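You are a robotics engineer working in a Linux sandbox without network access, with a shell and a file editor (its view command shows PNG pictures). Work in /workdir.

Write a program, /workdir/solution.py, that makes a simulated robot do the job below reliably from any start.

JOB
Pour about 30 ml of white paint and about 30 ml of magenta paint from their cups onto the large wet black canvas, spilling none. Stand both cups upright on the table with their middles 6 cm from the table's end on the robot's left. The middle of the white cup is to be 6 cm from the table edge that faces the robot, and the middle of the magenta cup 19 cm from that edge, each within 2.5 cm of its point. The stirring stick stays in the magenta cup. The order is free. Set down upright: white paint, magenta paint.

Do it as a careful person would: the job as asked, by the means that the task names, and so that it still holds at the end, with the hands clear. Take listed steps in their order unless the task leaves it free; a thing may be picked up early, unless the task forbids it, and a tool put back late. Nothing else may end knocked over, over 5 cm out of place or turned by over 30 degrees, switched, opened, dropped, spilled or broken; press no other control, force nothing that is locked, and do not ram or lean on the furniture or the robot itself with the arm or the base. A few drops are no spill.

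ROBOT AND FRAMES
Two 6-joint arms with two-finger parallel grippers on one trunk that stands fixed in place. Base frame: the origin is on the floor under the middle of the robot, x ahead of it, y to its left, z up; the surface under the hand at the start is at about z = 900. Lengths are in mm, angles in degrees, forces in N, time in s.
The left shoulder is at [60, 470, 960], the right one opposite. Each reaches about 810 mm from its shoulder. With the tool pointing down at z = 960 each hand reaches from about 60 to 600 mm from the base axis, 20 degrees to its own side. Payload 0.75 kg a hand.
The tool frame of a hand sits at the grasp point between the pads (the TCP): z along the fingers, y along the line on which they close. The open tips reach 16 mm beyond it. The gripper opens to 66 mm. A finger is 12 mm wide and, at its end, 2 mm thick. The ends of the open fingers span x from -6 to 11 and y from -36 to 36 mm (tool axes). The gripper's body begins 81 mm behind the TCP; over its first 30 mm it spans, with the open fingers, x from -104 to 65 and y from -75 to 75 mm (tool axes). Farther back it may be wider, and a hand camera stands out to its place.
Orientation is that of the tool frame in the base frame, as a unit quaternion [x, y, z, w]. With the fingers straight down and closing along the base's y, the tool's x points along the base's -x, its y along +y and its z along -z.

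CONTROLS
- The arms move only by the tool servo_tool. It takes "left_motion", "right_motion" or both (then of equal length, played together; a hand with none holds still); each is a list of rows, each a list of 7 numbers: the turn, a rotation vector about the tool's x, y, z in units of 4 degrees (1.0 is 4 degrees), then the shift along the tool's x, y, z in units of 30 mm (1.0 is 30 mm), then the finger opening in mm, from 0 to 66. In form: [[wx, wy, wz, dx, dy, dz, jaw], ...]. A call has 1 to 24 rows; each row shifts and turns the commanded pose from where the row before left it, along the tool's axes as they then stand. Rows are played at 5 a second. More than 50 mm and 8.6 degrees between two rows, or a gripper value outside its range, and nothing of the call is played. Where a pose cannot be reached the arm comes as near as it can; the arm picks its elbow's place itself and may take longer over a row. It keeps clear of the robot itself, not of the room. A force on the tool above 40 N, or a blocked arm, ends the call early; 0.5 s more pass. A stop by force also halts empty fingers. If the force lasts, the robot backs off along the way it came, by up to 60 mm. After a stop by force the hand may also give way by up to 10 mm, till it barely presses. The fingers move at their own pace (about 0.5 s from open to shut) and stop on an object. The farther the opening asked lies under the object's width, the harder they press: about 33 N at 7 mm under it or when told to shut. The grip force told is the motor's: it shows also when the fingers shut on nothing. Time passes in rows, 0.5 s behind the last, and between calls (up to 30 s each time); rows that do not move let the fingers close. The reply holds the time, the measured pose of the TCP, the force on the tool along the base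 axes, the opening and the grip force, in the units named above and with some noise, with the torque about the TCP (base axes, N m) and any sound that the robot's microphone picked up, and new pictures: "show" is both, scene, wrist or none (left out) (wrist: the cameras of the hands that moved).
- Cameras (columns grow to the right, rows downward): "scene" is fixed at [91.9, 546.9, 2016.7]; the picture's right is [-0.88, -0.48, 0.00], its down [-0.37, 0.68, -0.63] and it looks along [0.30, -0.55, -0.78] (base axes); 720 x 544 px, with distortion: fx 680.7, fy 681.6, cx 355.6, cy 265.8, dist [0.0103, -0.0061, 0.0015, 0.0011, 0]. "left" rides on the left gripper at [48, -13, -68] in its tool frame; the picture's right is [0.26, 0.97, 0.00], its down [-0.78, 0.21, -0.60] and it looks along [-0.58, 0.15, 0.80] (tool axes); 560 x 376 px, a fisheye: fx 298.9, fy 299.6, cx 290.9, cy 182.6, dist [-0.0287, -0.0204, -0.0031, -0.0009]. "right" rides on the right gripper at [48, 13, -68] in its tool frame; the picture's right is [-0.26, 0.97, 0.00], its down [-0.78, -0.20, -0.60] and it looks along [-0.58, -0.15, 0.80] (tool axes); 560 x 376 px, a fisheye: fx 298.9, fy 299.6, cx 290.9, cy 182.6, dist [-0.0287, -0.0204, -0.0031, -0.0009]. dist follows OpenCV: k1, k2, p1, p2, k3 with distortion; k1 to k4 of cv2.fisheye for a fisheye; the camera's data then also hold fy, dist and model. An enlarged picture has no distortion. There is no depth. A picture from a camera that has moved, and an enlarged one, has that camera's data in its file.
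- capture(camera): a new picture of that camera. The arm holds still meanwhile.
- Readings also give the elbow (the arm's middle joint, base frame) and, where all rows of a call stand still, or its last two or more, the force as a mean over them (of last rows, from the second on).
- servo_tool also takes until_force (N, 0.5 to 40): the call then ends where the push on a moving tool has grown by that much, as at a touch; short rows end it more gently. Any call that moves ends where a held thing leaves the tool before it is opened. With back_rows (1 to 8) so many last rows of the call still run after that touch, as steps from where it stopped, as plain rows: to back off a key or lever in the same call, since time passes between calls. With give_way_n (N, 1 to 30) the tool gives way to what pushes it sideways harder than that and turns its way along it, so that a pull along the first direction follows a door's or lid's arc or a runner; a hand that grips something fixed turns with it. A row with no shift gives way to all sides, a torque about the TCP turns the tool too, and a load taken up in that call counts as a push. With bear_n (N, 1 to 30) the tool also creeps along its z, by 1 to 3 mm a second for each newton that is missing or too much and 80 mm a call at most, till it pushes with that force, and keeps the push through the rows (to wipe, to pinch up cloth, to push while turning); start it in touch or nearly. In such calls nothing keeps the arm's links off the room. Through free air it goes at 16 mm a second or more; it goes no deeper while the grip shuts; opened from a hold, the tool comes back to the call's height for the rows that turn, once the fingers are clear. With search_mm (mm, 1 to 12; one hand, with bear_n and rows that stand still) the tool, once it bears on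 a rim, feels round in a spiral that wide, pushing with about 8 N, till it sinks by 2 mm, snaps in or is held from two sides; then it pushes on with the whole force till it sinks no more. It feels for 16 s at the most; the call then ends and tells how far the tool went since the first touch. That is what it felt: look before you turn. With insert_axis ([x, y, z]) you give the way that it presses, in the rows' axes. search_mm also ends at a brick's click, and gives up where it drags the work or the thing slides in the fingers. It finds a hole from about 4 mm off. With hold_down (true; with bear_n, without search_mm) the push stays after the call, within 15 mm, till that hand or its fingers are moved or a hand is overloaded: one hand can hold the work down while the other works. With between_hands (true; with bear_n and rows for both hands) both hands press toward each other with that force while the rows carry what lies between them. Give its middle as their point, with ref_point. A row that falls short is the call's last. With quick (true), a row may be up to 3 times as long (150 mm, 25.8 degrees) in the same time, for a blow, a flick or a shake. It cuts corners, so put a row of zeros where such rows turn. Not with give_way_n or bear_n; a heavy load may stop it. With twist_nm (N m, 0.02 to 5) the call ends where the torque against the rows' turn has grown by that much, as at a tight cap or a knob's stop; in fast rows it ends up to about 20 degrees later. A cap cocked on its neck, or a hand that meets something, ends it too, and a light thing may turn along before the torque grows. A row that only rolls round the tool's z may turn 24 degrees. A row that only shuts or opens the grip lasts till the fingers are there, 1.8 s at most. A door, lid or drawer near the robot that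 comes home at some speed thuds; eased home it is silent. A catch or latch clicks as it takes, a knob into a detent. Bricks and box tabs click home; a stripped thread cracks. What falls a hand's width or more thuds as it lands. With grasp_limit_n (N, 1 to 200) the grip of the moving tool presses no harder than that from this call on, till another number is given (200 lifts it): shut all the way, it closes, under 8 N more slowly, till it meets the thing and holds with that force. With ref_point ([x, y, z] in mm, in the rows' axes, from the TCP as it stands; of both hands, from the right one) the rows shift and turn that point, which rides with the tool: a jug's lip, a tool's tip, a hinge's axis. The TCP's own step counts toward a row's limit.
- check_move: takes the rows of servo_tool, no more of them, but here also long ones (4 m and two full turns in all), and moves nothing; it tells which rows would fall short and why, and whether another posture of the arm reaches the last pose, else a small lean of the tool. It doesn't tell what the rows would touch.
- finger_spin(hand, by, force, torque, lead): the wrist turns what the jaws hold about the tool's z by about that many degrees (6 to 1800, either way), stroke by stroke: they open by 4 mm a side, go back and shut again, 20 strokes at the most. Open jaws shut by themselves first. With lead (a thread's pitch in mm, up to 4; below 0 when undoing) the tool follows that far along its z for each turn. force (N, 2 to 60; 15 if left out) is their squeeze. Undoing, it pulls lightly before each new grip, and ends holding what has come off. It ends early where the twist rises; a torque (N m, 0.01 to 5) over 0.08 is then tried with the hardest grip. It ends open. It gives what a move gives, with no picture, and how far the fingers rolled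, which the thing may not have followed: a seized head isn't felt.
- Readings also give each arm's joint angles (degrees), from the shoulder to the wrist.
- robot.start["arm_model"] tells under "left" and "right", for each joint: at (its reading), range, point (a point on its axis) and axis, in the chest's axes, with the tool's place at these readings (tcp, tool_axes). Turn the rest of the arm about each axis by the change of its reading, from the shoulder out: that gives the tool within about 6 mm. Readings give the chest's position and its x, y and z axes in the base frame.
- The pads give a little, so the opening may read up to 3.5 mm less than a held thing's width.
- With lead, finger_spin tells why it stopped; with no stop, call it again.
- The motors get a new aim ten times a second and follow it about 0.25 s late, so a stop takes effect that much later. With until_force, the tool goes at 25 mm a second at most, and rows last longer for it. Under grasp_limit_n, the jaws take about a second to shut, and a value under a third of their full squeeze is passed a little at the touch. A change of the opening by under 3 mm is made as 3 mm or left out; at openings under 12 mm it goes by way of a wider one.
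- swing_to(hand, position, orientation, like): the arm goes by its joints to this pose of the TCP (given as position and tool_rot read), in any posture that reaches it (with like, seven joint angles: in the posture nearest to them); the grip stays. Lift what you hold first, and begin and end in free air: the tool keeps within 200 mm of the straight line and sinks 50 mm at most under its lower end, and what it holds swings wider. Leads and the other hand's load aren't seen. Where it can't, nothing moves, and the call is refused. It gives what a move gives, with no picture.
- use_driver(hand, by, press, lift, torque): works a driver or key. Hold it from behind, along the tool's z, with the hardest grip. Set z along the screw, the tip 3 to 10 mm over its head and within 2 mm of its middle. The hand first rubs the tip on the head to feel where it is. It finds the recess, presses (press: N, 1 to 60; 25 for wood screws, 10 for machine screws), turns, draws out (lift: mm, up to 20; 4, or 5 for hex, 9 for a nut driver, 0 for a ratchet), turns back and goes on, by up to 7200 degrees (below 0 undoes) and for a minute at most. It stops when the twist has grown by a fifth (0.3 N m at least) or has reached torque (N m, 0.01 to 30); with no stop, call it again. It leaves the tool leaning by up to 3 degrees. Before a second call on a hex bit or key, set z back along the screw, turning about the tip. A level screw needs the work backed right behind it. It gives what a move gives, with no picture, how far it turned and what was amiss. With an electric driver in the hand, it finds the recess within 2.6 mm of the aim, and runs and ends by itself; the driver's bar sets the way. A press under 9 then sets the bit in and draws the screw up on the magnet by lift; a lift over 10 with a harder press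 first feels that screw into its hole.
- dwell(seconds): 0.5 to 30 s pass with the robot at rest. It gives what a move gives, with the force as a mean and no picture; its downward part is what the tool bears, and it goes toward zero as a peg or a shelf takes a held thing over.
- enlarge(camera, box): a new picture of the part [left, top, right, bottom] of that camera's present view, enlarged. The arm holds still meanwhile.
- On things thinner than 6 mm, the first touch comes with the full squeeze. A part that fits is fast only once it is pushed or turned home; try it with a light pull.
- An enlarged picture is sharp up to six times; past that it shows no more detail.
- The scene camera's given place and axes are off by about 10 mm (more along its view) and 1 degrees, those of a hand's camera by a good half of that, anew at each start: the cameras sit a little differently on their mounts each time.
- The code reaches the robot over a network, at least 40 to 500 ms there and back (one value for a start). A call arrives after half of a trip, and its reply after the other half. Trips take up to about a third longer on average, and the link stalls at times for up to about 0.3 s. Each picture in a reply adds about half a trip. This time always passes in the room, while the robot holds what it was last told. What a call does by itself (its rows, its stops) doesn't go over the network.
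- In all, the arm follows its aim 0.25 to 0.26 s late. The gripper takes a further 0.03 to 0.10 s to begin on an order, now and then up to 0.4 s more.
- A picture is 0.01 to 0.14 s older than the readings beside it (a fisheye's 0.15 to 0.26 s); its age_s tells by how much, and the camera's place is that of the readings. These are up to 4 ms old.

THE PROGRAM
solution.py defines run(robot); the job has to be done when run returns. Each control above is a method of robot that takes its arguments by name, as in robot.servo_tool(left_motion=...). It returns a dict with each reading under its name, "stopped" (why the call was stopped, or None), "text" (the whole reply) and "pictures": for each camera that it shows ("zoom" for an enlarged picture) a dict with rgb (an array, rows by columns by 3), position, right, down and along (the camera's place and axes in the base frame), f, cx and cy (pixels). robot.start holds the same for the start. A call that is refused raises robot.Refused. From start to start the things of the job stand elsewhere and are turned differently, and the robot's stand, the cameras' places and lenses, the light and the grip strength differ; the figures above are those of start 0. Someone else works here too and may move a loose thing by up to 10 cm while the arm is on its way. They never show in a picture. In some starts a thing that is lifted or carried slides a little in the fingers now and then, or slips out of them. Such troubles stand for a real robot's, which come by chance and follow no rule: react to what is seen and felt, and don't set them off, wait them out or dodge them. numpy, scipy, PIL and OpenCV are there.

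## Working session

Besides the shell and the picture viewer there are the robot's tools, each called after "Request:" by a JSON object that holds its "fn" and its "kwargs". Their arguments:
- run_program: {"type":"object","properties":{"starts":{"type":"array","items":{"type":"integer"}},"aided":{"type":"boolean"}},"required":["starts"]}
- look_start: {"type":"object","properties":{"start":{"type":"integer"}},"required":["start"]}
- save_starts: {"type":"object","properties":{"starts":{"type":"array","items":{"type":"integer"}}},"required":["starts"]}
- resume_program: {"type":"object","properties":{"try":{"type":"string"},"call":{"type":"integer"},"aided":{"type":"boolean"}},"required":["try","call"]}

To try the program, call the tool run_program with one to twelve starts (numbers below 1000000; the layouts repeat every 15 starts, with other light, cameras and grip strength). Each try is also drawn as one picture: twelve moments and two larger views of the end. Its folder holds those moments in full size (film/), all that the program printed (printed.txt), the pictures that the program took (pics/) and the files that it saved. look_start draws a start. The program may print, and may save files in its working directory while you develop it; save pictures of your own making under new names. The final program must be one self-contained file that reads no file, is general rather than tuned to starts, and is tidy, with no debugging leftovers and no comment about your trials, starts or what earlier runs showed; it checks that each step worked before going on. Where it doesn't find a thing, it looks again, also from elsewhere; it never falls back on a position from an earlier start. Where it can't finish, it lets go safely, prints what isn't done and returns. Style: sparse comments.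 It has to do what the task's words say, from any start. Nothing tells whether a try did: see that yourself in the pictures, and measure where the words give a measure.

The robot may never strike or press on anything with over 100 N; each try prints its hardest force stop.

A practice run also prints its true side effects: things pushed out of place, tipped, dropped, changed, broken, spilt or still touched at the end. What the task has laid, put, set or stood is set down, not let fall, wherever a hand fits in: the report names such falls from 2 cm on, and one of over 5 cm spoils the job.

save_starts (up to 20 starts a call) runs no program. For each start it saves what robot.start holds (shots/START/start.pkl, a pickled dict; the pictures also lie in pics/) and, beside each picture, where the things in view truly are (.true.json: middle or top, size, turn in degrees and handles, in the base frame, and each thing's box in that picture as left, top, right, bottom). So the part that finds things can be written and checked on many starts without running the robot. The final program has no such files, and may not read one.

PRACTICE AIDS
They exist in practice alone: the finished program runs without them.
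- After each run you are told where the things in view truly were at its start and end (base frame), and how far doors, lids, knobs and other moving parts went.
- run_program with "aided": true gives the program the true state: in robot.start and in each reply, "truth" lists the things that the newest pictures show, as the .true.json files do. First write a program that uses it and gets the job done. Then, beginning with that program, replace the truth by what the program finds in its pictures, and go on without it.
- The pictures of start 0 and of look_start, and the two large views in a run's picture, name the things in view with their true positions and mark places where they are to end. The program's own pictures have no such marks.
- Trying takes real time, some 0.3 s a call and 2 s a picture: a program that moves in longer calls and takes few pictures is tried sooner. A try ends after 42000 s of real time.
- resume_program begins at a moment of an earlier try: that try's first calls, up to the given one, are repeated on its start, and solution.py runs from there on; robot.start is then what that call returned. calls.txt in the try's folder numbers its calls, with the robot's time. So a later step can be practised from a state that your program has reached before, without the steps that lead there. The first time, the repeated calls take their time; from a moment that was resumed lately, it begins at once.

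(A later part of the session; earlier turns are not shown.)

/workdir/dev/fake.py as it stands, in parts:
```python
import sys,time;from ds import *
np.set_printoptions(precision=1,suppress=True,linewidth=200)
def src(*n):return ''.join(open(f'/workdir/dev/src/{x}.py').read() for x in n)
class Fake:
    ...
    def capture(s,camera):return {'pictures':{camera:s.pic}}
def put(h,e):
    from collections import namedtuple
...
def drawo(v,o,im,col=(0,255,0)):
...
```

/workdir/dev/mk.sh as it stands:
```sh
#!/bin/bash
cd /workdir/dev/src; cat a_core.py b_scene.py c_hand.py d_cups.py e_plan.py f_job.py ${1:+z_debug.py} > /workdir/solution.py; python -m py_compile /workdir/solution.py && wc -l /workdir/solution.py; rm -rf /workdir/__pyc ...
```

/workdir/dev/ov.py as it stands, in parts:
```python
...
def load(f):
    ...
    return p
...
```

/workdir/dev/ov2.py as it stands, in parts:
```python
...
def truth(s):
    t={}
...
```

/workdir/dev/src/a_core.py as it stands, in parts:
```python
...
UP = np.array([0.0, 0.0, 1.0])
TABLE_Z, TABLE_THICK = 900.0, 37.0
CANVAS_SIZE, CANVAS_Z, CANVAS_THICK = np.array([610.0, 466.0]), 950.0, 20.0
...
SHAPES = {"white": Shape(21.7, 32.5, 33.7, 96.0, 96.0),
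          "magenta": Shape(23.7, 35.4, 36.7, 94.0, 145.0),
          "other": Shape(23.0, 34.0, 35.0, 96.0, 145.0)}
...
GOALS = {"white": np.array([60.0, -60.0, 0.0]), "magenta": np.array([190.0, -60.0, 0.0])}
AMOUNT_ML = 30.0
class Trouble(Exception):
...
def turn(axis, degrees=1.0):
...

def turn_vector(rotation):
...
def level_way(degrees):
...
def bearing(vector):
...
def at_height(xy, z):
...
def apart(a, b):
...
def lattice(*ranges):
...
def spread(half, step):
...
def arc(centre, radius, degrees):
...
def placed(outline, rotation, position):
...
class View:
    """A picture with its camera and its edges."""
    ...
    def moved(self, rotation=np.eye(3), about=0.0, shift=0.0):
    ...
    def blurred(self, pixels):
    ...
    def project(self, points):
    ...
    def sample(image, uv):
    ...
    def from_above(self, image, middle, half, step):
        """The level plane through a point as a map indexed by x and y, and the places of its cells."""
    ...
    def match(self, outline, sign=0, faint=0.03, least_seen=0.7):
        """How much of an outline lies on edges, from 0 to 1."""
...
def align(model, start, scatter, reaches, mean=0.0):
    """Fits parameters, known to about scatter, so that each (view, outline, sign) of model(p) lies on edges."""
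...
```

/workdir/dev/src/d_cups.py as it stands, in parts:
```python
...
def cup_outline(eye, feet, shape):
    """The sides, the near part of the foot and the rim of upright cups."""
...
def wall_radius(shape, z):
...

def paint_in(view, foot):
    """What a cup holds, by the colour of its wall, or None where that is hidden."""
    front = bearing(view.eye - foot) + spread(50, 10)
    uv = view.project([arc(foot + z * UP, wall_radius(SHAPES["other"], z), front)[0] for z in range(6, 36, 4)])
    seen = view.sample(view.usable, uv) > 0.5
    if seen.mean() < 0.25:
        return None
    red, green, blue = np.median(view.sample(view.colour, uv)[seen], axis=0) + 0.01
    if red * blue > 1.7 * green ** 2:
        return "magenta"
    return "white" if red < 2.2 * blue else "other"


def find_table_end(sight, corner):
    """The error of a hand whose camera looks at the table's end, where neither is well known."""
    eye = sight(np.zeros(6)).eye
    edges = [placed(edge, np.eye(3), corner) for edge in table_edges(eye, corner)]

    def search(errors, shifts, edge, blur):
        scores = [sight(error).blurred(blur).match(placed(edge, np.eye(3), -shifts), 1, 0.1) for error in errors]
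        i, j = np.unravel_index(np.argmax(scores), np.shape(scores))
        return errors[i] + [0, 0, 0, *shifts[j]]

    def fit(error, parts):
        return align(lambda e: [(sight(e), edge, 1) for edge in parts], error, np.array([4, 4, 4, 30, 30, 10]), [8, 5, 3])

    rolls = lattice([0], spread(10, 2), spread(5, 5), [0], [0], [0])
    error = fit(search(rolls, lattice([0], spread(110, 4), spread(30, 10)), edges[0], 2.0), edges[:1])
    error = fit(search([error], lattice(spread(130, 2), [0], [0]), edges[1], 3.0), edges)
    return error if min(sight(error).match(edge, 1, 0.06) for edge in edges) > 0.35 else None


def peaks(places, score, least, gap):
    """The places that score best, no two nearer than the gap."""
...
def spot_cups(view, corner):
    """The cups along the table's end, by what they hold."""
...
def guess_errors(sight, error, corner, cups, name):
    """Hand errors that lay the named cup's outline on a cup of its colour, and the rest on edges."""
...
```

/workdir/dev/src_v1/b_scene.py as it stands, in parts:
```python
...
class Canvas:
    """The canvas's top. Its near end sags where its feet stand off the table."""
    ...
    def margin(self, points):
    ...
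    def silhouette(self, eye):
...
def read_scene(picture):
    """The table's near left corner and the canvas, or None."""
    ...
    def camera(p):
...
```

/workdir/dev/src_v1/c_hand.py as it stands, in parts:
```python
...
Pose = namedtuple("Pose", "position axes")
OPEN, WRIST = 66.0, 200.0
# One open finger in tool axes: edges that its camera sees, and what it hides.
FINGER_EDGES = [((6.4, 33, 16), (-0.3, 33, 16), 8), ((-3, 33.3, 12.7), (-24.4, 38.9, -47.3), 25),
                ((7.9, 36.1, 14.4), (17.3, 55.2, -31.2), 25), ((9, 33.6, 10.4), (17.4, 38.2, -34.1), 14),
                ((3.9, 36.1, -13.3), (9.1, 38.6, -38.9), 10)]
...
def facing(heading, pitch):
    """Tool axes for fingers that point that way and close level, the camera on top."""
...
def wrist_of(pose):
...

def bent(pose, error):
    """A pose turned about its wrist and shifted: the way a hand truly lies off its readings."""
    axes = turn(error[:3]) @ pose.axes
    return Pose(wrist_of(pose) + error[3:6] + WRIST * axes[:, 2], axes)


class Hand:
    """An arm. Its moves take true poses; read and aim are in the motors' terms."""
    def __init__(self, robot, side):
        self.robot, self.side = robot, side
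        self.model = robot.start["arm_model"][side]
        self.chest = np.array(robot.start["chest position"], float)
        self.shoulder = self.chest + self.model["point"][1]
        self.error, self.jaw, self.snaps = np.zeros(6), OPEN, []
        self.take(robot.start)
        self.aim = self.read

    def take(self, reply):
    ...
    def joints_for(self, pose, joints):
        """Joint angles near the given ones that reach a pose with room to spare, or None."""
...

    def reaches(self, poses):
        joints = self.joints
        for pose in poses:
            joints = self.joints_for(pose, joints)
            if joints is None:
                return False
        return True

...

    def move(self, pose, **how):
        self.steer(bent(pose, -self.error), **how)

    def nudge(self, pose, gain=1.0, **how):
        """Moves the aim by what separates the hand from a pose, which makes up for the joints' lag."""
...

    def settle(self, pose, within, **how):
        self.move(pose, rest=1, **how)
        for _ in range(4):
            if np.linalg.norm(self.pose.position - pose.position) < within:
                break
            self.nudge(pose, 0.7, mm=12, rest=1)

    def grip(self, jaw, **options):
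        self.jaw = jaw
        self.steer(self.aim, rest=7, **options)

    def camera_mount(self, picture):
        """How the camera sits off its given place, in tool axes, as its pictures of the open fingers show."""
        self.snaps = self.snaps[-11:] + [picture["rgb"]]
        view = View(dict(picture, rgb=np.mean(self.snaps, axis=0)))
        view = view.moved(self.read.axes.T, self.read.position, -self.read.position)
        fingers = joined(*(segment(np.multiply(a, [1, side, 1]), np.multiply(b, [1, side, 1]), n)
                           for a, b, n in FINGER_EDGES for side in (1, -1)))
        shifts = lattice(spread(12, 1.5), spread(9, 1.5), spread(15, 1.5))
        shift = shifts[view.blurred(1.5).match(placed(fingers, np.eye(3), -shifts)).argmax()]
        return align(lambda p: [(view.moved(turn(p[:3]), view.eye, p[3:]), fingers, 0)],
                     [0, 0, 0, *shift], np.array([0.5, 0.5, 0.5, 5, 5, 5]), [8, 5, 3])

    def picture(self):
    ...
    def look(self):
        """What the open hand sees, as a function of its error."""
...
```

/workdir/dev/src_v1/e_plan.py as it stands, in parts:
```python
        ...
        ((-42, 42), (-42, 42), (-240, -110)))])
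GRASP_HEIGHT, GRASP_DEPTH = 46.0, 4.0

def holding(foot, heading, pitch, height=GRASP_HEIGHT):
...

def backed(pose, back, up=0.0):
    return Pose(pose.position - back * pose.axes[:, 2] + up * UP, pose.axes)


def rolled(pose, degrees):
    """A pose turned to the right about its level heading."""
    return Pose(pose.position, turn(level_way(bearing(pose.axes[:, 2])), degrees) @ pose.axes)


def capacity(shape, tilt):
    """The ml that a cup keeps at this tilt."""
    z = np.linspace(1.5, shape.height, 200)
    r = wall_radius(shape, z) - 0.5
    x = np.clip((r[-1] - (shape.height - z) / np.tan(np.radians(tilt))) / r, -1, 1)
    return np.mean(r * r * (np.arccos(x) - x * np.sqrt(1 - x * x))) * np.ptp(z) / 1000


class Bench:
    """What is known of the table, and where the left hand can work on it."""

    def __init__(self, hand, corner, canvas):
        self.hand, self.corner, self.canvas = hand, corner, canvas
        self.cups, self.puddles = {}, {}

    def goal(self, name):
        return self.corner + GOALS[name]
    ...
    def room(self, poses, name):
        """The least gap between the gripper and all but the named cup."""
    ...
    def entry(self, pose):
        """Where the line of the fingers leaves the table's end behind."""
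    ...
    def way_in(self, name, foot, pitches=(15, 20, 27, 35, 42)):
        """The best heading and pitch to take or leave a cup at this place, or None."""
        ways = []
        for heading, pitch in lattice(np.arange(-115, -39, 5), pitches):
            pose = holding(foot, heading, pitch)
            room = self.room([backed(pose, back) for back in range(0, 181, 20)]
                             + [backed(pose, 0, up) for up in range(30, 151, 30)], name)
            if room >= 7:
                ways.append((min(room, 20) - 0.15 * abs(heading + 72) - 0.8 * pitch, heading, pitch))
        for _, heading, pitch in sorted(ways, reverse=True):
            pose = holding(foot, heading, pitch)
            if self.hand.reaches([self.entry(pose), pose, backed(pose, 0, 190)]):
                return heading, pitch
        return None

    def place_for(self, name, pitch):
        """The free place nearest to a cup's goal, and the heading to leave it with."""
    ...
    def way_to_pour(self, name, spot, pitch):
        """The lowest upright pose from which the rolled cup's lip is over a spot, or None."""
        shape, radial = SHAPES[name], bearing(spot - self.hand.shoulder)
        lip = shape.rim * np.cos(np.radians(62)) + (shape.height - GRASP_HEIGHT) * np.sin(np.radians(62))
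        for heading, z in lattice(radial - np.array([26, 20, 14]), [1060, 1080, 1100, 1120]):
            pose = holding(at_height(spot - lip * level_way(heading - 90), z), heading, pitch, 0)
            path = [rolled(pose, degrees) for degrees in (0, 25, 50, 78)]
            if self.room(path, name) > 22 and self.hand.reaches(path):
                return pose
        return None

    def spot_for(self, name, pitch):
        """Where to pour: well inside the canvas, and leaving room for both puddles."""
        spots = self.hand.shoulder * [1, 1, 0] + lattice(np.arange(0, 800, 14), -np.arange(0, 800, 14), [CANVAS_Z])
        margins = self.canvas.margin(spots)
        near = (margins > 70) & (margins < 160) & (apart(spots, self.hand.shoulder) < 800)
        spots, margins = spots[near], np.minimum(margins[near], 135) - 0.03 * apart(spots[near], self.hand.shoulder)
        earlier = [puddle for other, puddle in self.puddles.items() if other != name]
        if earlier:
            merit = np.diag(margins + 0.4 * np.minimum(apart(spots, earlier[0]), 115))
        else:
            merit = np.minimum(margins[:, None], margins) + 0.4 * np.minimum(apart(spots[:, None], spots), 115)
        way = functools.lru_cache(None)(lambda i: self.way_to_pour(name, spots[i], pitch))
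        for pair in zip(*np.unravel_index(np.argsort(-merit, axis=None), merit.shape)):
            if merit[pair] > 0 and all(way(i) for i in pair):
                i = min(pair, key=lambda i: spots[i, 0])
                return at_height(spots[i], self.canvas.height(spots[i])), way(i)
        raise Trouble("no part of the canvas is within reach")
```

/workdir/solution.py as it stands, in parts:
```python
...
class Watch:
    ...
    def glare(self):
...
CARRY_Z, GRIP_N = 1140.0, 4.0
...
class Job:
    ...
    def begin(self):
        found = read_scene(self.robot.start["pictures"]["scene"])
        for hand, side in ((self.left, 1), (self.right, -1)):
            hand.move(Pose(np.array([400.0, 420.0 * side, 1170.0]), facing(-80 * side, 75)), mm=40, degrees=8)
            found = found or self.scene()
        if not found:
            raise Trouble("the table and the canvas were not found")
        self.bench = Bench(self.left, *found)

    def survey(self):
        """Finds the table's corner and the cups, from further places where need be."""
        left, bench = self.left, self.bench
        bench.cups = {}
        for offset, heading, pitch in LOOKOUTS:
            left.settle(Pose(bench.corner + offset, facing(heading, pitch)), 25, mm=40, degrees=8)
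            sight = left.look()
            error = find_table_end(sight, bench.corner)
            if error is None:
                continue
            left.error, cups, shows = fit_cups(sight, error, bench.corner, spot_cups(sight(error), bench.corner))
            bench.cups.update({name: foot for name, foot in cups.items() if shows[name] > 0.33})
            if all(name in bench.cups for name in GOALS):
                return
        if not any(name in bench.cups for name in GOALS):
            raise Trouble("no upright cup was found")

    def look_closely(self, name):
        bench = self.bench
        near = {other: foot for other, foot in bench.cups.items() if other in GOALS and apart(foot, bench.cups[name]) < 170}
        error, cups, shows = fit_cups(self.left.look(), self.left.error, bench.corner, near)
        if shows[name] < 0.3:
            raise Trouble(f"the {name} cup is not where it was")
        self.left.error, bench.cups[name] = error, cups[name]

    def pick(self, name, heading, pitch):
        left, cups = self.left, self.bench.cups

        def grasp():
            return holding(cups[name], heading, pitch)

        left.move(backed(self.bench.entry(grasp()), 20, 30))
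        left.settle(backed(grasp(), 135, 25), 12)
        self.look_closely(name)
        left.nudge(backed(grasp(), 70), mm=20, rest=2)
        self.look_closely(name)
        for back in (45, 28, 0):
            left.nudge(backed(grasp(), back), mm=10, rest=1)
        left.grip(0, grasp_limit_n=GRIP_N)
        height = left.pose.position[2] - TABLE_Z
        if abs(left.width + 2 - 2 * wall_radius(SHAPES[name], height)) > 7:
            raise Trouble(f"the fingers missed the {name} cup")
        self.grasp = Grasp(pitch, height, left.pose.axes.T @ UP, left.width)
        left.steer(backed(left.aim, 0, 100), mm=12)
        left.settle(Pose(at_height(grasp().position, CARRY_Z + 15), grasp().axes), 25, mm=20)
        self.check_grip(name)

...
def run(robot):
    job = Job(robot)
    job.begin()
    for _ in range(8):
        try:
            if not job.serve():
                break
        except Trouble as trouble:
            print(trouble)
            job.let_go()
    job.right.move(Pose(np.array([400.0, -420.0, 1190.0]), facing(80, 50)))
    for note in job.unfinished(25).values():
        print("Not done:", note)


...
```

```bash
cd /workdir/dev && python - <<'E'
def sub(p,a,b,n=1):
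    s=open(p).read();assert s.count(a)>=1,(p,a);open(p,'w').write(s.replace(a,b) if n==0 else s.replace(a,b,n))
def between(p,a,b,new):
    s=open(p).read();i=s.index(a);j=s.index(b,i) if b else len(s);open(p,'w').write(s[:i]+new+s[j:])
p='src/d_cups.py'
between(p,'def paint_in','def find_table_end','''def paint_in(view, foot):
    """What a cup holds, by the colour of its wall where that isn't overexposed; None where it is hidden."""
    front = bearing(view.eye - foot) + spread(50, 10)
    uv = view.project([arc(foot + z * UP, wall_radius(SHAPES["other"], z), front)[0] for z in range(6, 66, 4)])
    seen = view.sample(view.usable, uv) > 0.5
    if seen.mean() < 0.25:
        return None
    colours = view.sample(view.rgb, uv)[seen]
    red, green, blue = np.median(colours[colours[:, 0] <= max(235, np.percentile(colours[:, 0], 25))], axis=0) + 2
    if red * blue > 1.3 * green ** 2:
        return "magenta"
    return "white" if red < 2.3 * blue else "other"


''')
p='src/c_hand.py'
sub(p,'''OPEN, WRIST = 66.0, 200.0
''','''OPEN, WRIST = 66.0, 200.0
# How far the loaded hand may hang below its aim.
SAG = 45.0
''')
sub(p,'''        self.shoulder = self.chest + self.model["point"][1]
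        self.error, self.jaw, self.snaps = np.zeros(6), OPEN, []
''','''        self.shoulder, elbow, wrist = self.chest + np.array(self.model["point"])[[1, 3, 5]]
        self.span = np.linalg.norm(elbow - self.shoulder) + np.linalg.norm(wrist - elbow) - 13
        self.error, self.doubt = np.zeros(6), np.array([3.5, 3.5, 3.5, 20, 20, 7])
        self.jaw, self.snaps = OPEN, []
''')
between(p,'    def reaches','    def move','''    def overreach(self, pose):
        """How far a pose has to come in, at its height, for the elbow to stay bent."""
        wrist = wrist_of(pose)
        return apart(wrist, self.shoulder) - np.sqrt(max(self.span ** 2 - (wrist - self.shoulder)[2] ** 2, 0))

    def reaches(self, poses):
        joints = self.joints
        for pose in poses:
            if self.overreach(bent(backed(pose, 0, SAG), -self.error)) > 0:
                return False
            joints = self.joints_for(pose, joints)
            if joints is None or abs(joints[5]) < 14:
                return False
        return True

    def steer(self, goal, mm=30.0, degrees=6.0, rest=0, **options):
        """Takes the aim straight to a goal, by so much a row, and rests there for some rows."""
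        inward = level_way(bearing(self.shoulder - wrist_of(goal)))
        goal = Pose(goal.position + max(self.overreach(goal), 0) * inward, goal.axes)
        start, twist = self.aim, turn_vector(self.aim.axes.T @ goal.axes)
        way = goal.position - start.position
        n = int(max(1, np.ceil(np.linalg.norm(way) / mm), np.ceil(np.linalg.norm(twist) / degrees)))
        rows = [[*twist / n / 4, *way @ start.axes @ turn(twist, k / n) / n / 30, self.jaw] for k in range(n)]
        rows = np.array(rows + [[0] * 6 + [self.jaw]] * rest, float)
        for part in np.array_split(rows, -(-len(rows) // 24)):
            reply = self.robot.servo_tool(**{self.side + "_motion": part.tolist()}, **options)
            self.take(reply)
            if reply["stopped"]:
                self.aim = self.read
                raise Trouble(f"the {self.side} hand was stopped: {reply['stopped']}")
        # Where the arm falls short of a row, the robot goes on from where it got to.
        lag = self.read.position - goal.position
        fell_short = (apart(lag, 0) > 35 or not -SAG - 30 < lag[2] < 25
                      or np.linalg.norm(turn_vector(self.read.axes @ goal.axes.T)) > 10)
        self.aim = self.read if fell_short else goal

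''')
between(p,'    def settle','    def grip','''    def settle(self, pose, within):
        for _ in range(4):
            if np.linalg.norm(self.pose.position - pose.position) < within:
                break
            self.nudge(pose, 0.8, mm=12, degrees=3, rest=1)

''')
sub(p,'''def bent(pose, error):''','''def backed(pose, back, up=0.0):
    return Pose(pose.position - back * pose.axes[:, 2] + up * UP, pose.axes)


def rolled(pose, degrees):
    """A pose turned to the right about its level heading."""
    return Pose(pose.position, turn(level_way(bearing(pose.axes[:, 2])), degrees) @ pose.axes)


def bent(pose, error):''')
p='src/e_plan.py'
between(p,'def backed','class Bench','''def overhead(pose):
    return Pose(at_height(pose.position, CARRY_Z), pose.axes)


''')
sub(p,'GRASP_HEIGHT, GRASP_DEPTH = 46.0, 4.0','GRASP_HEIGHT, GRASP_DEPTH, CARRY_Z = 46.0, 4.0, 1180.0')
sub(p,'self.cups, self.puddles = {}, {}','self.cups, self.puddles = {}, []')
sub(p,'''self.hand.reaches([self.entry(pose), pose, backed(pose, 0, 190)])''','''self.hand.reaches([self.entry(pose), pose, backed(pose, 0, 170)])''')
between(p,'    def spot_for','        way = functools','''    def spot_for(self, name, pitch):
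        """Where to pour: well inside the canvas, and leaving room for both puddles."""
        spots = self.hand.shoulder * [1, 1, 0] + lattice(np.arange(0, 800, 14), -np.arange(0, 800, 14), [CANVAS_Z])
        margins, reach = self.canvas.margin(spots), apart(spots, self.hand.shoulder)
        worth = np.minimum(margins, 125) + 0.1 * margins - 0.1 * np.maximum(reach - 680, 0)
        near = (margins > 70) & (margins < 160) & (reach < 800)
        spots, worth = spots[near], worth[near]
        if self.puddles:
            merit = np.diag(worth + 0.4 * np.minimum(apart(spots[:, None], np.array(self.puddles)).min(axis=1), 115))
        else:
            merit = np.minimum(worth[:, None], worth) + 0.4 * np.minimum(apart(spots[:, None], spots), 115)
''')
sub(p,'for heading, z in lattice(radial - np.array([26, 20, 14]), [1060, 1080, 1100, 1120]):','for heading, z in lattice(radial - np.array([26, 20, 14]), [1060, 1080, 1100]):')
sub(p,'if self.room(path, name) > 22 and self.hand.reaches(path):','if self.hand.reaches(path) and self.room(path, name) > 22:')
E
cat > src/f_job.py <<'E'
# ---------------------------------------------------------------- watching the paint

def volume(shape, level):
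    """The ml in an upright cup."""
    z = np.linspace(1.5, level, 100)
    return np.mean(np.pi * (wall_radius(shape, z) - 0.5) ** 2) * np.ptp(z) / 1000


def capacity(shape, tilt):
    """The ml that a cup keeps at this tilt."""
    z = np.linspace(1.5, shape.height, 200)
    r = wall_radius(shape, z) - 0.5
    x = np.clip((r[-1] - (shape.height - z) / np.tan(np.radians(tilt))) / r, -1, 1)
    return np.mean(r * r * (np.arccos(x) - x * np.sqrt(1 - x * x))) * np.ptp(z) / 1000


def brim_tilt(shape, ml):
    return brentq(lambda tilt: capacity(shape, tilt) - np.clip(ml, 2, 200), 5, 89.9)


def face_cup(view, foot, shape):
    """An enlarged view set true against a cup that is about there, or None."""
    middle = foot + shape.height / 2 * UP
    shifts = lattice(spread(45, 2.5), spread(45, 2.5), spread(40, 10)) @ view.axes
    score = view.blurred(3.0).match(placed(cup_outline(view.eye, foot, shape), np.eye(3), -shifts), 0, 0.06)

    def model(p):
        seen = view.moved(turn(p[:3]), middle, p[3:])
        return [(seen, cup_outline(seen.eye, foot, shape), 0)]

    fits = [model(align(model, [0, 0, 0, *shift], np.array([4, 4, 4, 40, 40, 40]), [14, 10, 6, 4, 3]))[0]
            for shift in itertools.islice(peaks(shifts, score, 0, 6), 4)]
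    seen, outline, _ = max(fits, key=lambda fit: fit[0].match(fit[1]))
    return seen if seen.match(outline) > 0.3 else None


def paint_level(view, foot, name):
    """The height at which the paint meets the cup's near wall, or None."""
    return None


def face_canvas(view, wrist, canvas):
    """The right hand's error, as the canvas's edges show it, or None."""
    outline = canvas.silhouette(view.eye)
    errors = lattice(spread(5, 5), spread(6, 3), spread(6, 3), [0], [0], [0])
    shifts, coarse = lattice(spread(48, 6), spread(48, 6), spread(15, 15)), view.blurred(3.0)
    shown = view.sample(view.usable, view.project(outline[0])) > 0
    part = tuple(half[shown][::2] for half in outline)
    scores = np.array([coarse.moved(turn(e[:3]), wrist).match(placed(part, np.eye(3), -shifts), -1, 0.15)
                       for e in errors])
    i, j = np.unravel_index(scores.argmax(), scores.shape)
    error = align(lambda e: [(view.moved(turn(e[:3]), wrist, e[3:]), outline, -1)], errors[i] + [0, 0, 0, *shifts[j]],
                  np.array([4, 4, 4, 20, 20, 8]), [10, 6, 4, 3])
    return error if view.moved(turn(error[:3]), wrist, error[3:]).match(part, -1, 0.06) > 0.3 else None


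class Watch:
    """The right hand's camera on the cup, and on the spot where its paint is to land."""
    HALF, STEP = 110.0, 1.25
    POSTS = [(88, 140, 1135), (64, 140, 1135), (88, 125, 1170), (106, 165, 1135)]

    def __init__(self, hand, name, spot):
        self.hand, self.name, self.spot = hand, name, spot
        self.before, self.latest = None, None

    def view(self, picture):
        error = self.hand.error
        return View(picture).moved(turn(error[:3]), wrist_of(self.hand.read), error[3:])

    def take_post(self, canvas):
        """Sets the hand where its camera sees the spot free of glare."""
        hand, tried = self.hand, []

        def go(heading, back, z):
            pose = Pose(at_height(self.spot + [15, 0, 0] - back * level_way(heading), z), facing(heading, -4))
            hand.move(backed(pose, 0, 20), rest=1)
            hand.settle(pose, 12)

        for post in self.POSTS:
            go(*post)
            error = face_canvas(View(hand.picture()), wrist_of(hand.read), canvas)
            if error is not None:
                hand.error = error
                go(*post)
            paint, places, bright = self.chart()
            tried.append((np.mean(paint[apart(places, self.spot) < 45] > 0.25 * bright) + 0.005 * (error is None), post))
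            if tried[-1][0] < 0.002:
                return
        go(*min(tried)[1])
        self.chart()

    def chart(self):
        view = self.latest = self.view(self.hand.picture())
        chart, places = view.from_above(view.rgb, self.spot, self.HALF, self.STEP)
        paint = chart.min(axis=2) if self.name == "white" else chart[..., 0] - chart[..., 1]
        return paint, places, np.percentile(view.rgb.max(axis=2), 98)

    def puddle(self):
        """The area of the paint that has landed since the first call."""
        paint, places, bright = self.chart()
        if self.before is None:
            self.before = cv2.dilate(paint, np.ones((3, 3)))
        fresh = cv2.morphologyEx((paint - self.before > 0.25 * bright).astype(np.uint8), cv2.MORPH_OPEN, np.ones((3, 3)))
        count, labels = cv2.connectedComponents(fresh)
        blobs = [places[labels == k] for k in range(1, count)]
        return max((len(blob) for blob in blobs if apart(blob.mean(axis=0), self.spot) < 60), default=0) * self.STEP ** 2

    def contents(self, foot, axis):
        """The ml in the held cup, or None."""
        shape, half = SHAPES[self.name], 115
        middle = self.latest.project(foot + shape.height / 2 * UP)
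        left, top = np.clip(middle - half, 0, np.array(self.latest.usable.shape[::-1]) - 2 * half).astype(int).tolist()
        reply = self.hand.robot.enlarge(camera=self.hand.side, box=[left, top, left + 2 * half, top + 2 * half])
        view = face_cup(self.view(reply["pictures"]["zoom"]), foot, shape)
        level = view and paint_level(view, foot, self.name)
        return level and volume(shape, level - wall_radius(shape, level) * axis @ level_way(bearing(view.eye - foot)))


# ---------------------------------------------------------------- the job

# Where the left hand looks from: offset from the table's corner, heading and pitch.
LOOKOUTS = [((100, 220, 260), -80, 17), ((250, 250, 170), -80, 15), ((150, 250, 190), -90, 12),
            ((220, 170, 270), -85, 25), ((130, 110, 290), -80, 30)]
GRIP_N = 4.0
# Thick paint runs only once the cup is about this many degrees past the brim.
RUN_LAG = 3.0
Grasp = namedtuple("Grasp", "name foot heading pitch height upward width")


class Job:
    def __init__(self, robot):
        self.robot = robot
        self.left, self.right = Hand(robot, "left"), Hand(robot, "right")
        self.bench, self.grasp, self.among_cups = None, None, False
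        self.poured = dict.fromkeys(GOALS, 0.0)

    def scene(self):
        return read_scene(self.robot.capture(camera="scene")["pictures"]["scene"])

    def rest(self, hand):
        side = np.sign(hand.shoulder[1])
        hand.move(Pose(np.array([400.0, 420.0 * side, 1180.0]), facing(-80 * side, 70)), mm=40, degrees=8)

    def begin(self):
        found = self.scene()
        for hand in (self.left, self.right):
            self.rest(hand)
            found = found or self.scene()
        if not found:
            raise Trouble("the table and the canvas were not found")
        self.bench = Bench(self.left, *found)

    def survey(self):
        """Finds the table's corner and the cups, from further places where need be."""
        left, bench = self.left, self.bench
        bench.cups = {}
        for offset, heading, pitch in LOOKOUTS:
            pose = Pose(bench.corner + offset, facing(heading, pitch))
            left.move(pose, mm=40, degrees=8, rest=1)
            left.settle(pose, 25)
            sight = left.look()
            error = find_table_end(sight, bench.corner)
            if error is None:
                continue
            cups = spot_cups(sight(error), bench.corner)
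            left.error, cups, shows = fit_cups(sight, [error], left.error, left.doubt, bench.corner, cups, 40)
            bench.cups.update({name: foot for name, foot in cups.items() if shows[name] > 0.43})
            if all(name in bench.cups for name in GOALS):
                return

    def look_closely(self, name):
        left, bench, sight = self.left, self.bench, self.left.look()
        near = {other: foot for other, foot in bench.cups.items() if other in GOALS and apart(foot, bench.cups[name]) < 170}
        guesses = [left.error, *guess_errors(sight, left.error, bench.corner, near, name)]
        error, cups, shows = fit_cups(sight, guesses, left.error, left.doubt, bench.corner, near, 6)
        if shows[name] < 0.36 or shows["table"] < 0.2 or paint_in(sight(error), cups[name]) != name:
            raise Trouble(f"the {name} cup is not where it was")
        left.error, left.doubt, bench.cups[name] = error, np.array([2, 2, 2, 8, 8, 5]), cups[name]

    def pick(self, name, heading, pitch):
        left, cups = self.left, self.bench.cups

        def grasp():
            return holding(cups[name], heading, pitch)

        left.move(backed(self.bench.entry(grasp()), 20, 30))
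        self.among_cups = True
        left.move(backed(grasp(), 135, 25), rest=1)
        left.settle(backed(grasp(), 135, 25), 12)
        self.look_closely(name)
        for _ in range(4):
            left.nudge(backed(grasp(), 72), mm=20, rest=2)
            self.look_closely(name)
            if abs((grasp().position - left.pose.position) @ grasp().axes[:, 1]) < 8:
                break
        for back in (48, 28, 0):
            left.nudge(backed(grasp(), back), mm=10, rest=1)
        left.grip(0, grasp_limit_n=GRIP_N)
        height = left.pose.position[2] - TABLE_Z
        if abs(left.width + 2 - 2 * wall_radius(SHAPES[name], height)) > 5:
            raise Trouble(f"the fingers missed the {name} cup")
        self.grasp = Grasp(name, cups[name], heading, pitch, height, left.pose.axes.T @ UP, left.width)
        left.steer(backed(left.aim, 0, 100), mm=12)
        self.check_grip()
        left.move(overhead(grasp()), mm=20)
        self.check_grip()

    def holds(self):
        return self.grasp is not None and self.left.width > self.grasp.width - 12

    def check_grip(self):
        if not self.holds():
            raise Trouble("the cup has left the fingers")

    def held_height(self):
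        """How high the fingers are on the cup, which gets wider as it slides down."""
        shape = SHAPES[self.grasp.name]
        slid = (self.left.width - self.grasp.width) / 2 * shape.height / (shape.top - shape.foot)
        return self.grasp.height + np.clip(slid - 1, 0, 30)

    def cup_axis(self):
        return self.left.pose.axes @ self.grasp.upward

    def tilt(self):
        return np.degrees(np.arccos(min(self.cup_axis()[2], 1)))

    def show(self, watch, pose):
        """Holds the cup upright before the right hand's camera. Gives the ml in it, or None."""
        left = self.left
        shown = Pose(at_height(pose.position - 50 * level_way(bearing(pose.axes[:, 2])), pose.position[2] + 45), pose.axes)
        if self.tilt() > 20:
            left.steer(rolled(left.aim, 30 - self.tilt()), degrees=4, rest=8)
            left.nudge(backed(shown, 0, 10), mm=15, degrees=3, rest=1)
        else:
            left.move(backed(shown, 0, 10), mm=15, rest=1)
        left.settle(shown, 12)
        left.nudge(shown, 0.7, rest=6)
        self.check_grip()
        return watch.contents(left.pose.position - self.held_height() * UP, self.cup_axis())

    def tip(self, pose, tilt):
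        """Brings the cup's lip over the spot, and up to a tilt at which nothing runs yet."""
        left, first = self.left, min(40, tilt - 4)
        left.nudge(rolled(backed(pose, 0, 25), first), mm=15, degrees=3, rest=1)
        left.settle(rolled(pose, first), 10)
        left.steer(rolled(left.aim, tilt - self.tilt() - 1), degrees=2, rest=3)

    def tip_slowly(self, tilt):
        while self.tilt() < tilt - 0.3:
            before = self.tilt()
            self.left.steer(rolled(self.left.aim, min(tilt - before, 4)), degrees=0.2, rest=2)
            self.check_grip()
            if self.left.overreach(self.left.aim) > 5 or before > 88:
                break

    def find_onset(self, watch, last):
        """Tilts by degrees till paint lands. Gives the tilt at which it began to run, or None."""
        watch.puddle()
        for _ in range(45):
            self.left.steer(rolled(self.left.aim, 1), rest=7)
            self.check_grip()
            area = watch.puddle()
            if area > 40:
                return self.tilt() - min(area / 900, 1.2)
            if self.tilt() > last:
                break
        return None

    def pour(self, name):
        left, bench, shape = self.left, self.bench, SHAPES[name]
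        found = self.scene()
        if found:
            found[1].middle += bench.corner - found[0]
            if apart(found[1].middle, bench.canvas.middle) > 30:
                bench.canvas = found[1]
        spot, pose = bench.spot_for(name, self.grasp.pitch)
        watch = Watch(self.right, name, spot)
        watch.take_post(bench.canvas)
        left.move(overhead(pose), mm=20, degrees=3)
        full = self.show(watch, pose)
        brim = full and brim_tilt(shape, full)
        self.tip(pose, brim - 3 if full else 47)
        onset = self.find_onset(watch, brim + 8 if full else 74)
        bench.puddles.append(spot)
        ml = full or capacity(shape, (onset or 74) - RUN_LAG)
        goal = self.tilt()
        if onset:
            goal = onset + brim_tilt(shape, ml - (AMOUNT_ML - 1 - self.poured[name])) - brim_tilt(shape, ml)
        self.poured[name] = AMOUNT_ML
        self.tip_slowly(goal)
        left.steer(left.aim, rest=23)
        watch.puddle()
        self.show(watch, pose)
        watch.puddle()

    def put(self, back_home):
        """Stands the held cup as near its goal as there is room, or else where it was."""
        left, grasp = self.left, self.grasp
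        if self.tilt() > 20:
            left.steer(rolled(backed(left.aim, 0, 30), -self.tilt()), degrees=4, rest=5)
        place = None if back_home else self.bench.place_for(grasp.name, grasp.pitch)
        foot, heading = place or (grasp.foot, grasp.heading)
        pose = holding(foot, heading, grasp.pitch, self.held_height())
        left.move(overhead(left.pose), mm=20)
        left.move(overhead(pose), mm=20, degrees=3)
        left.move(backed(pose, 0, 60), mm=15, rest=1)
        self.check_grip()
        pose = holding(foot, heading, grasp.pitch, self.held_height())
        for up in (30, 10, -2, -2, -2, -2):
            if left.pose.position[2] > pose.position[2] + max(up, 1):
                left.nudge(backed(pose, 0, up), mm=6, rest=1)
        if left.pose.position[2] > pose.position[2] + 12 or apart(left.pose.position, pose.position) > 25:
            raise Trouble(f"the {grasp.name} cup did not come down on the table")
        self.bench.cups[grasp.name] = foot

    def free_hand(self):
        """Sets down what the left hand holds and draws the hand back. False if it can't."""
        left = self.left
        for attempt in range(4):
            if not self.among_cups:
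                break
            try:
                if self.holds():
                    self.put(attempt > 1)
                self.grasp = None
                left.grip(OPEN)
                left.steer(backed(left.aim, 50), mm=10)
                left.move(backed(self.bench.entry(left.pose), 0, 30), mm=25)
                self.among_cups = False
            except Trouble as trouble:
                print(trouble)
        return not self.among_cups

    def unfinished(self, within):
        notes = {}
        for name in GOALS:
            foot = self.bench.cups.get(name) if self.bench else None
            if self.poured[name] < AMOUNT_ML - 7:
                notes[name] = f"only {self.poured[name]:.0f} ml of the {name} paint are poured"
            elif foot is None or apart(foot, self.bench.goal(name)) > within:
                notes[name] = f"the {name} cup is not seen to stand at its place"
        return notes

    def serve(self):
        """Takes up one cup that needs it, and pours from it if that is due. False if there is none."""
        if self.bench is None:
            self.begin()
        self.survey()
        for name in self.unfinished(15):
            way = name in self.bench.cups and self.bench.way_in(name, self.bench.cups[name])
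            if way:
                self.pick(name, *way)
                if self.poured[name] < AMOUNT_ML - 7 and way[1] < 25:
                    self.pour(name)
                return True
        return False


def run(robot):
    job = Job(robot)
    for _ in range(8):
        try:
            if not job.serve():
                job.rest(job.right)
                break
        except Trouble as trouble:
            print(trouble)
        if not job.free_hand():
            print("Not done: the left hand could not be freed")
            break
    for note in job.unfinished(25).values():
        print("Not done:", note)
E
cat > src/z_debug.py <<'E'


# ======== development only
import pickle, time
np.set_printoptions(precision=1, suppress=True, linewidth=200)
LOG = []
LEVELS = True
def _log(kind, **kw): LOG.append(dict(kind=kind, **kw))
def _wrap(cls, name, after=None, before=None):
    f = getattr(cls, name)
    def g(self, *a, **k):
        if before: before(self, *a, **k)
        r = f(self, *a, **k)
        if after: after(self, r, *a, **k)
        return r
    setattr(cls, name, g)
def _take(self, r, reply): self.reply = reply
_wrap(Hand, 'take', _take)
def _steer(self, r, goal, *a, **k):
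    _log('steer', side=self.side, t=self.reply['clock'], read=tuple(self.read), aim=tuple(self.aim), true=tuple(self.pose), w=self.width, q=self.joints, F=self.reply[self.side + '_force'], g=self.reply[self.side + '_grasp_force'], over=self.overreach(goal), text=self.reply['text'])
    if self.aim is self.read: print('resync', self.side, self.reply['clock'])
_wrap(Hand, 'steer', _steer)
def _pic(self, r): _log('pic', side=self.side, pic=r, read=tuple(self.read), error=self.error.copy(), t=self.reply['clock'])
_wrap(Hand, 'picture', _pic)
_fit = fit_cups
def fit_cups(sight, guesses, error, doubt, corner, cups, play):
    r = _fit(sight, guesses, error, doubt, corner, cups, play); _log('fit', error0=error, corner=corner, cups0=dict(cups), error=r[0], cups=r[1], shows=r[2])
    return r
_face = face_canvas
def face_canvas(view, wrist, canvas):
    r = _face(view, wrist, canvas); _log('face', error=r, canvas=(canvas.middle, canvas.axes)); return r
def _puddle(self, r):
    J = JOB[0]; _log('puddle', name=self.name, spot=self.spot, area=r, tilt=J.tilt(), t=J.left.reply['clock'], w=J.left.width)
_wrap(Watch, 'puddle', _puddle)
def _view(self, r, picture): self.raw = picture
_wrap(Watch, 'view', _view)
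def _contents(self, r, foot, axis):
    _log('contents', name=self.name, ml=r, zoom=self.raw, foot=foot, axis=axis, read=tuple(self.hand.read), error=self.hand.error.copy(), t=JOB[0].left.reply['clock'])
    print('contents', self.name, r and round(r, 1))
_wrap(Watch, 'contents', _contents)
def _level(job, name, foot, heading, tag):
    left = job.left; pose = Pose(foot - 140 * level_way(heading) + 60 * UP, facing(heading, 0))
    left.move(pose, rest=1); left.settle(pose, 10)
    v = left.look()(left.error); u = v.project(foot + 48 * UP); h = 115
    z = job.robot.enlarge(camera='left', box=[int(u[0] - h), int(max(0, u[1] - h)), int(u[0] + h), int(max(0, u[1] - h) + 2 * h)])['pictures']['zoom']
    _log('level', name=name, tag=tag, zoom=z, foot=foot, eye=v.eye, axes=v.axes)
LAST = []
def _before_pick(self, name, heading, pitch):
    print('pick', name, heading, pitch); LAST[:] = [name]
    if LEVELS and self.poured[name] == 0: _level(self, name, self.bench.cups[name], -75, 0)
def _after_pick(self, r, name, *a): _log('held', name=name, grasp=tuple(self.grasp))
_wrap(Job, 'pick', _after_pick, _before_pick)
def _after_free(self, r):
    if LEVELS and r and LAST and self.poured[LAST[0]]: _level(self, LAST[0], self.bench.cups[LAST[0]], -75, 1)
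    LAST[:] = []
_wrap(Job, 'free_hand', _after_free)
def _after_pour(self, r, name): print('poured', name, f'{self.poured[name]:.1f}')
_wrap(Job, 'pour', _after_pour)
def _onset(self, r, *a): _log('onset', tilt=r)
_wrap(Job, 'find_onset', _onset)
def _spot(self, r, name, pitch): _log('spot', name=name, spot=r[0], pose=tuple(r[1]), canvas=(self.canvas.middle.copy(), self.canvas.axes), corner=self.corner)
_wrap(Bench, 'spot_for', _spot)
JOB = []
_wrap(Job, '__init__', lambda self, r, robot: JOB.append(self))
_run = run
def run(robot):
    try: _run(robot)
    finally:
        _log('end', scene=robot.capture(camera='scene')['pictures']['scene'], t=JOB[0].left.reply['clock'])
        pickle.dump(LOG, open('log.pkl', 'wb'))
E
./mk.sh d
cat > t_plan.py <<'E'
from fake import *
exec(src('a_core','b_scene','c_hand','d_cups','e_plan','f_job'))
for s in range(15):
    r=Fake(s);h=Hand(r,'left');hr=Hand(r,'right');T=truth(s);tb=T['island top']['centre'];c0=np.array([tb[0]-591,tb[1]+729,900]);tc=T['large wet canvas']
    h.joints=h.joints_for(Pose(c0+[100,220,260],facing(-80,17)),h.joints);hr.joints=hr.joints_for(Pose(np.array([400,-420,1180.]),facing(80,70)),hr.joints)
    lk=''.join('y' if h.reaches([Pose(c0+o,facing(a,b))]) else 'N' for o,a,b in LOOKOUTS)
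    b=Bench(h,c0,Canvas(*tc['centre'][:2],tc['yaw']));b.cups={n:at_height(T[n+' paint cup']['centre'],900) for n in GOALS};b.cups['other']=c0+[443,-72,0]
    out=[];t=time.time()
    for n in GOALS:
        w=b.way_in(n,b.cups[n]);spot,P=b.spot_for(n,w[1]);b.puddles.append(spot);foot,hd=b.place_for(n,w[1])
        shown=Pose(at_height(P.position-50*level_way(bearing(P.axes[:,2])),P.position[2]+45),P.axes)
        posts=''.join('y' if hr.reaches([Pose(at_height(spot+[15,0,0]-bk*level_way(a),z),facing(a,-4))]) else 'N' for a,bk,z in Watch.POSTS)
        A=overhead(holding(b.cups[n],*w));B=overhead(P);B=Pose(B.position+max(h.overreach(B),0)*level_way(bearing(h.shoulder-wrist_of(B))),B.axes);C=overhead(holding(foot,hd,w[1]))
        def line(a,c):return [Pose(a.position+(c.position-a.position)*k-40*UP,turn(turn_vector(c.axes@a.axes.T),k)@a.axes) for k in np.linspace(0,1,12)]
        rm=b.room(line(A,B)+line(B,backed(shown,0,10))+line(B,C),n)
        out.append(f"{n[0]} {w[0]:.0f} {spot[:2].round()} m{b.canvas.margin(spot):.0f} r{apart(spot,h.shoulder):.0f} h{bearing(P.axes[:,2]):.0f} z{P.position[2]:.0f} ov{h.overreach(overhead(P)):.0f},{h.overreach(backed(shown,0,45)):.0f} room{rm:.0f} {posts} put{apart(foot,b.goal(n)):.0f} |");b.cups[n]=foot
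    print(s,lk,*out,f'sep {apart(*b.puddles):.0f} {time.time()-t:.1f}s')
E
python t_plan.py
```

```text
1134 /workdir/solution.py
0 yyyyy w -70 [480. -90.] m76 r700 h-73 z1060 ov29,-27 room28 yyyy put0 | m -70 [550. -34.] m130 r703 h-66 z1060 ov32,-24 room59 yyyN put0 | sep 90 2.0s
1 yyyyy w -70 [ 424. -118.] m126 r692 h-78 z1060 ov21,-35 room42 yyyy put0 | m -70 [ 466. -104.] m116 r703 h-75 z1060 ov32,-24 room71 yyyy put0 | sep 44 1.0s
2 yyyyy w -70 [ 368. -132.] m76 r676 h-89 z1060 ov23,-29 room68 yyyy put0 | m -70 [ 466. -104.] m78 r703 h-75 z1060 ov32,-24 room80 yyyy put0 | sep 102 0.9s
3 yyyyy w -50 [ 340. -174.] m89 r702 h-87 z1060 ov31,-25 room57 yyyy put0 | m -70 [ 368. -160.] m118 r701 h-84 z1060 ov30,-26 room64 yyyy put0 | sep 31 0.7s
4 yyyyy w -70 [ 382. -132.] m127 r683 h-88 z1060 ov29,-22 room46 yyyy put0 | m -70 [480. -76.] m137 r689 h-72 z1060 ov18,-38 room55 yyyy put0 | sep 113 0.4s
5 yNyNy w -50 [ 368. -160.] m102 r701 h-84 z1060 ov31,-25 room48 yyyy put0 | m -70 [ 410. -132.] m128 r696 h-80 z1060 ov26,-30 room63 yyyy put0 | sep 50 0.7s
6 yyyyy w -85 [ 396. -146.] m121 r702 h-81 z1060 ov31,-25 room46 yyyy put0 | m -70 [ 466. -104.] m124 r703 h-75 z1060 ov32,-24 room64 yyyy put0 | sep 82 0.6s
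7 yyyyy w -70 [ 396. -146.] m133 r702 h-81 z1060 ov31,-25 room46 yyyy put0 | m -70 [480. -62.] m144 r678 h-78 z1060 ov24,-27 room53 yyyy put0 | sep 119 0.9s
8 yyyyy w -70 [ 438. -118.] m114 r699 h-77 z1060 ov28,-28 room53 yyyy put0 | m -70 [480. -90.] m121 r700 h-73 z1060 ov29,-27 room67 yyyy put0 | sep 50 0.8s
9 yNyNy w -70 [ 424. -104.] m127 r680 h-84 z1060 ov26,-25 room46 yyyy put0 | m -70 [522. -34.] m127 r684 h-73 z1060 ov30,-22 room63 yyyN put0 | sep 120 0.4s
10 yyyyy w -80 [480. -76.] m123 r689 h-72 z1080 ov18,-28 room26 yyyy put0 | m -70 [550. -34.] m123 r703 h-66 z1060 ov32,-24 room63 yyyN put0 | sep 82 1.7s
11 yyyyy w -75 [480. -90.] m81 r700 h-73 z1060 ov29,-27 room28 yyyy put0 | m -70 [494. -76.] m96 r697 h-72 z1060 ov27,-29 room86 yyyy put0 | sep 20 0.8s
12 yyyNy w -70 [ 452. -104.] m129 r695 h-76 z1060 ov24,-31 room46 yyyy put0 | m -70 [550. -34.] m124 r703 h-66 z1060 ov32,-24 room62 yyyN put0 | sep 120 1.1s
13 yyyyy w -90 [ 424. -118.] m83 r692 h-78 z1060 ov21,-35 room39 yyyy put0 | m -70 [ 466. -104.] m93 r703 h-75 z1060 ov32,-24 room80 yyyy put0 | sep 44 0.8s
14 yyyyy w -55 [ 424. -118.] m107 r692 h-78 z1060 ov21,-35 room42 yyyy put0 | m -70 [ 438. -118.] m105 r699 h-77 z1060 ov28,-28 room62 yyyy put0 | sep 14 1.0s
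```

```bash
cd /workdir/dev && python tr.py 013_start2 50 68 | cut -c1-150; echo; python tr.py 013_start2 140 165 | cut -c1-150; echo;  python tr.py 013_start2 250 275 | cut -c1-150; python - <<'E'
from fake import *
for run in ['012_start0','013_start1','013_start2','013_start3','013_start5','013_start7']:
    L=pickle.load(open(f'/workdir/runs/{run}/log.pkl','rb'))
    S_=[e for e in L if e['kind']=='steer' and e['side']=='left']
    print(run,' '.join(f"e{lo}:{max([np.linalg.norm(e['F']) for e in S_ if lo<=e['q'][3]<hi],default=0):.0f}" for lo,hi in((0,20),(20,30),(30,40),(40,50),(50,60),(60,80),(80,180))),'min q5',min(abs(e['q'][5]) for e in S_))
E
```

```text
53 true[ 466. -136. 1160.] lag[ -3.  41. -10.] rot[ 1. -0.  1.] q[ 49.  51.  18.  39.  45. 143.] F[-13.  12.  -4.] w49.4 g4.7
56 true[ 469. -138. 1036.] lag[ -0.  39. -40.] rot[3. 1. 1.] q[50. 45. 54. 66. 22. 90.] F[ 18. -20.  -5.] w49.4 g4.5
58 true[ 467. -138. 1020.] lag[ -2.  39. -40.] rot[3. 2. 1.] q[52. 44. 60. 85. 15. 52.] F[ 14. -15. -10.] w49.4 g5.2
60 true[ 469. -163. 1076.] lag[ -2.  42. -12.] rot[1. 0. 1.] q[53. 47. 46. 62. 15. 76.] F[-14.  14.   3.] w49.4 g4.9
61 true[ 469. -173. 1064.] lag[ -1.  42. -12.] rot[ 1. -0.  1.] q[54. 50. 42. 58. 17. 80.] F[-14.  14.   3.] w49.4 g5.3
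63 true[ 467. -175. 1063.] lag[ -3.  40. -13.] rot[1. 0. 1.] q[54. 50. 42. 55. 16. 77.] F[ 5. -2.  0.] w49.4 g4.7
   tilt 45.5 area 0
66 true[ 467. -175. 1060.] lag[ -3.  40. -17.] rot[1. 0. 1.] q[54. 50. 42. 57. 15. 74.] F[ 6. -5. -0.] w49.4 g4.9
   tilt 46.6 area 0

140 true[ 467. -175. 1050.] lag[ -3.  39. -27.] rot[2. 1. 1.] q[56. 50. 44. 40. 10. 65.] F[ 5. -3. -3.] w49.1 g4.8
   tilt 72.1 area 5012
143 true[ 467. -176. 1050.] lag[ -3.  39. -26.] rot[2. 1. 1.] q[56. 50. 44. 40. 10. 64.] F[ 8. -6. -3.] w49.1 g4.7
   tilt 72.6 area 4973
146 true[ 468. -175. 1051.] lag[ -3.  39. -26.] rot[2. 1. 1.] q[56. 50. 44. 38. 10. 66.] F[-8.  5. -1.] w49.1 g4.8
   tilt 74.0 area 4942
151 true[ 467. -176. 1053.] lag[ -3.  39. -24.] rot[2. 0. 1.] q[56. 50. 44. 38. 10. 66.] F[-3.  2. -2.] w49.1 g4.6
   tilt 74.1 area 4944
156 true[ 465. -140. 1024.] lag[ -4.  37. -37.] rot[3. 1. 1.] q[52. 44. 59. 81. 16. 60.] F[  9. -14.  -8.] w49.1 g4.3
161 true[ 463. -137. 1100.] lag[ -6.  40. -10.] rot[ 1. -0.  1.] q[ 49.  44.  43.  55.  33. 122.] F[-16.  16.  -4.] w49.1 g4.7
   tilt 1.3 area 4786
163 true[ 464. -138. 1145.] lag[ -5.  39. -10.] rot[ 1. -0.  1.] q[ 49.  48.  28.  43.  41. 137.] F[-20.  20.  -7.] w49.1 g4.5
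164 true[ 467. -144. 1147.] lag[ -5.  61. -15.] rot[ 2. -0.  1.] q[ 49.  54.  15.  38.  45. 144.] F[-8.  6. -0.] w49.1 g5.0

261 true[ 490.  -13. 1141.] lag[-20. 132. -29.] rot[4. 0. 4.] q[ 40.  24.  68.  58.  34. 116.] F[-14.  13.  -5.] w54.3 g3.9
263 true[ 492.   -9. 1054.] lag[-17. 136. -21.] rot[ 3. -1.  4.] q[41. 26. 84. 92. 22. 59.] F[3. 1. 4.] w54.3 g3.2
265 true[ 492.   -8. 1038.] lag[-18. 137. -22.] rot[ 3. -1.  4.] q[ 43.  26.  88. 119.  18.  13.] F[ 2. -0.  3.] w54.3 g3.6
268 true[ 510. -104. 1041.] lag[-12. 138. -34.] rot[4. 0. 4.] q[48. 43. 59. 80. 15. 56.] F[-13.  12.   4.] w54.3 g3.4
269 true[ 512. -134. 1052.] lag[ -9. 137. -37.] rot[4. 0. 4.] q[49. 49. 45. 59. 16. 79.] F[-15.  13.   4.] w54.3 g3.6
270 true[ 512. -143. 1057.] lag[ -8. 136. -37.] rot[4. 0. 4.] q[50. 52. 40. 53. 18. 85.] F[-17.  15.   3.] w54.3 g4.3
273 true[ 510. -144. 1058.] lag[ -9. 135. -37.] rot[ 4. -0.  4.] q[50. 52. 40. 54. 17. 79.] F[-2.  4.  3.] w54.3 g3.6
   tilt 45.9 area 0
012_start0 e0:12 e20:28 e30:28 e40:21 e50:25 e60:23 e80:18 min q5 10.5
013_start1 e0:19 e20:29 e30:23 e40:21 e50:28 e60:22 e80:17 min q5 7.3
013_start2 e0:18 e20:30 e30:0 e40:23 e50:27 e60:20 e80:19 min q5 9.8
013_start3 e0:19 e20:30 e30:33 e40:33 e50:30 e60:22 e80:19 min q5 4.1
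013_start5 e0:16 e20:31 e30:19 e40:25 e50:27 e60:22 e80:22 min q5 8.1
013_start7 e0:15 e20:31 e30:0 e40:27 e50:30 e60:28 e80:18 min q5 26.6
```

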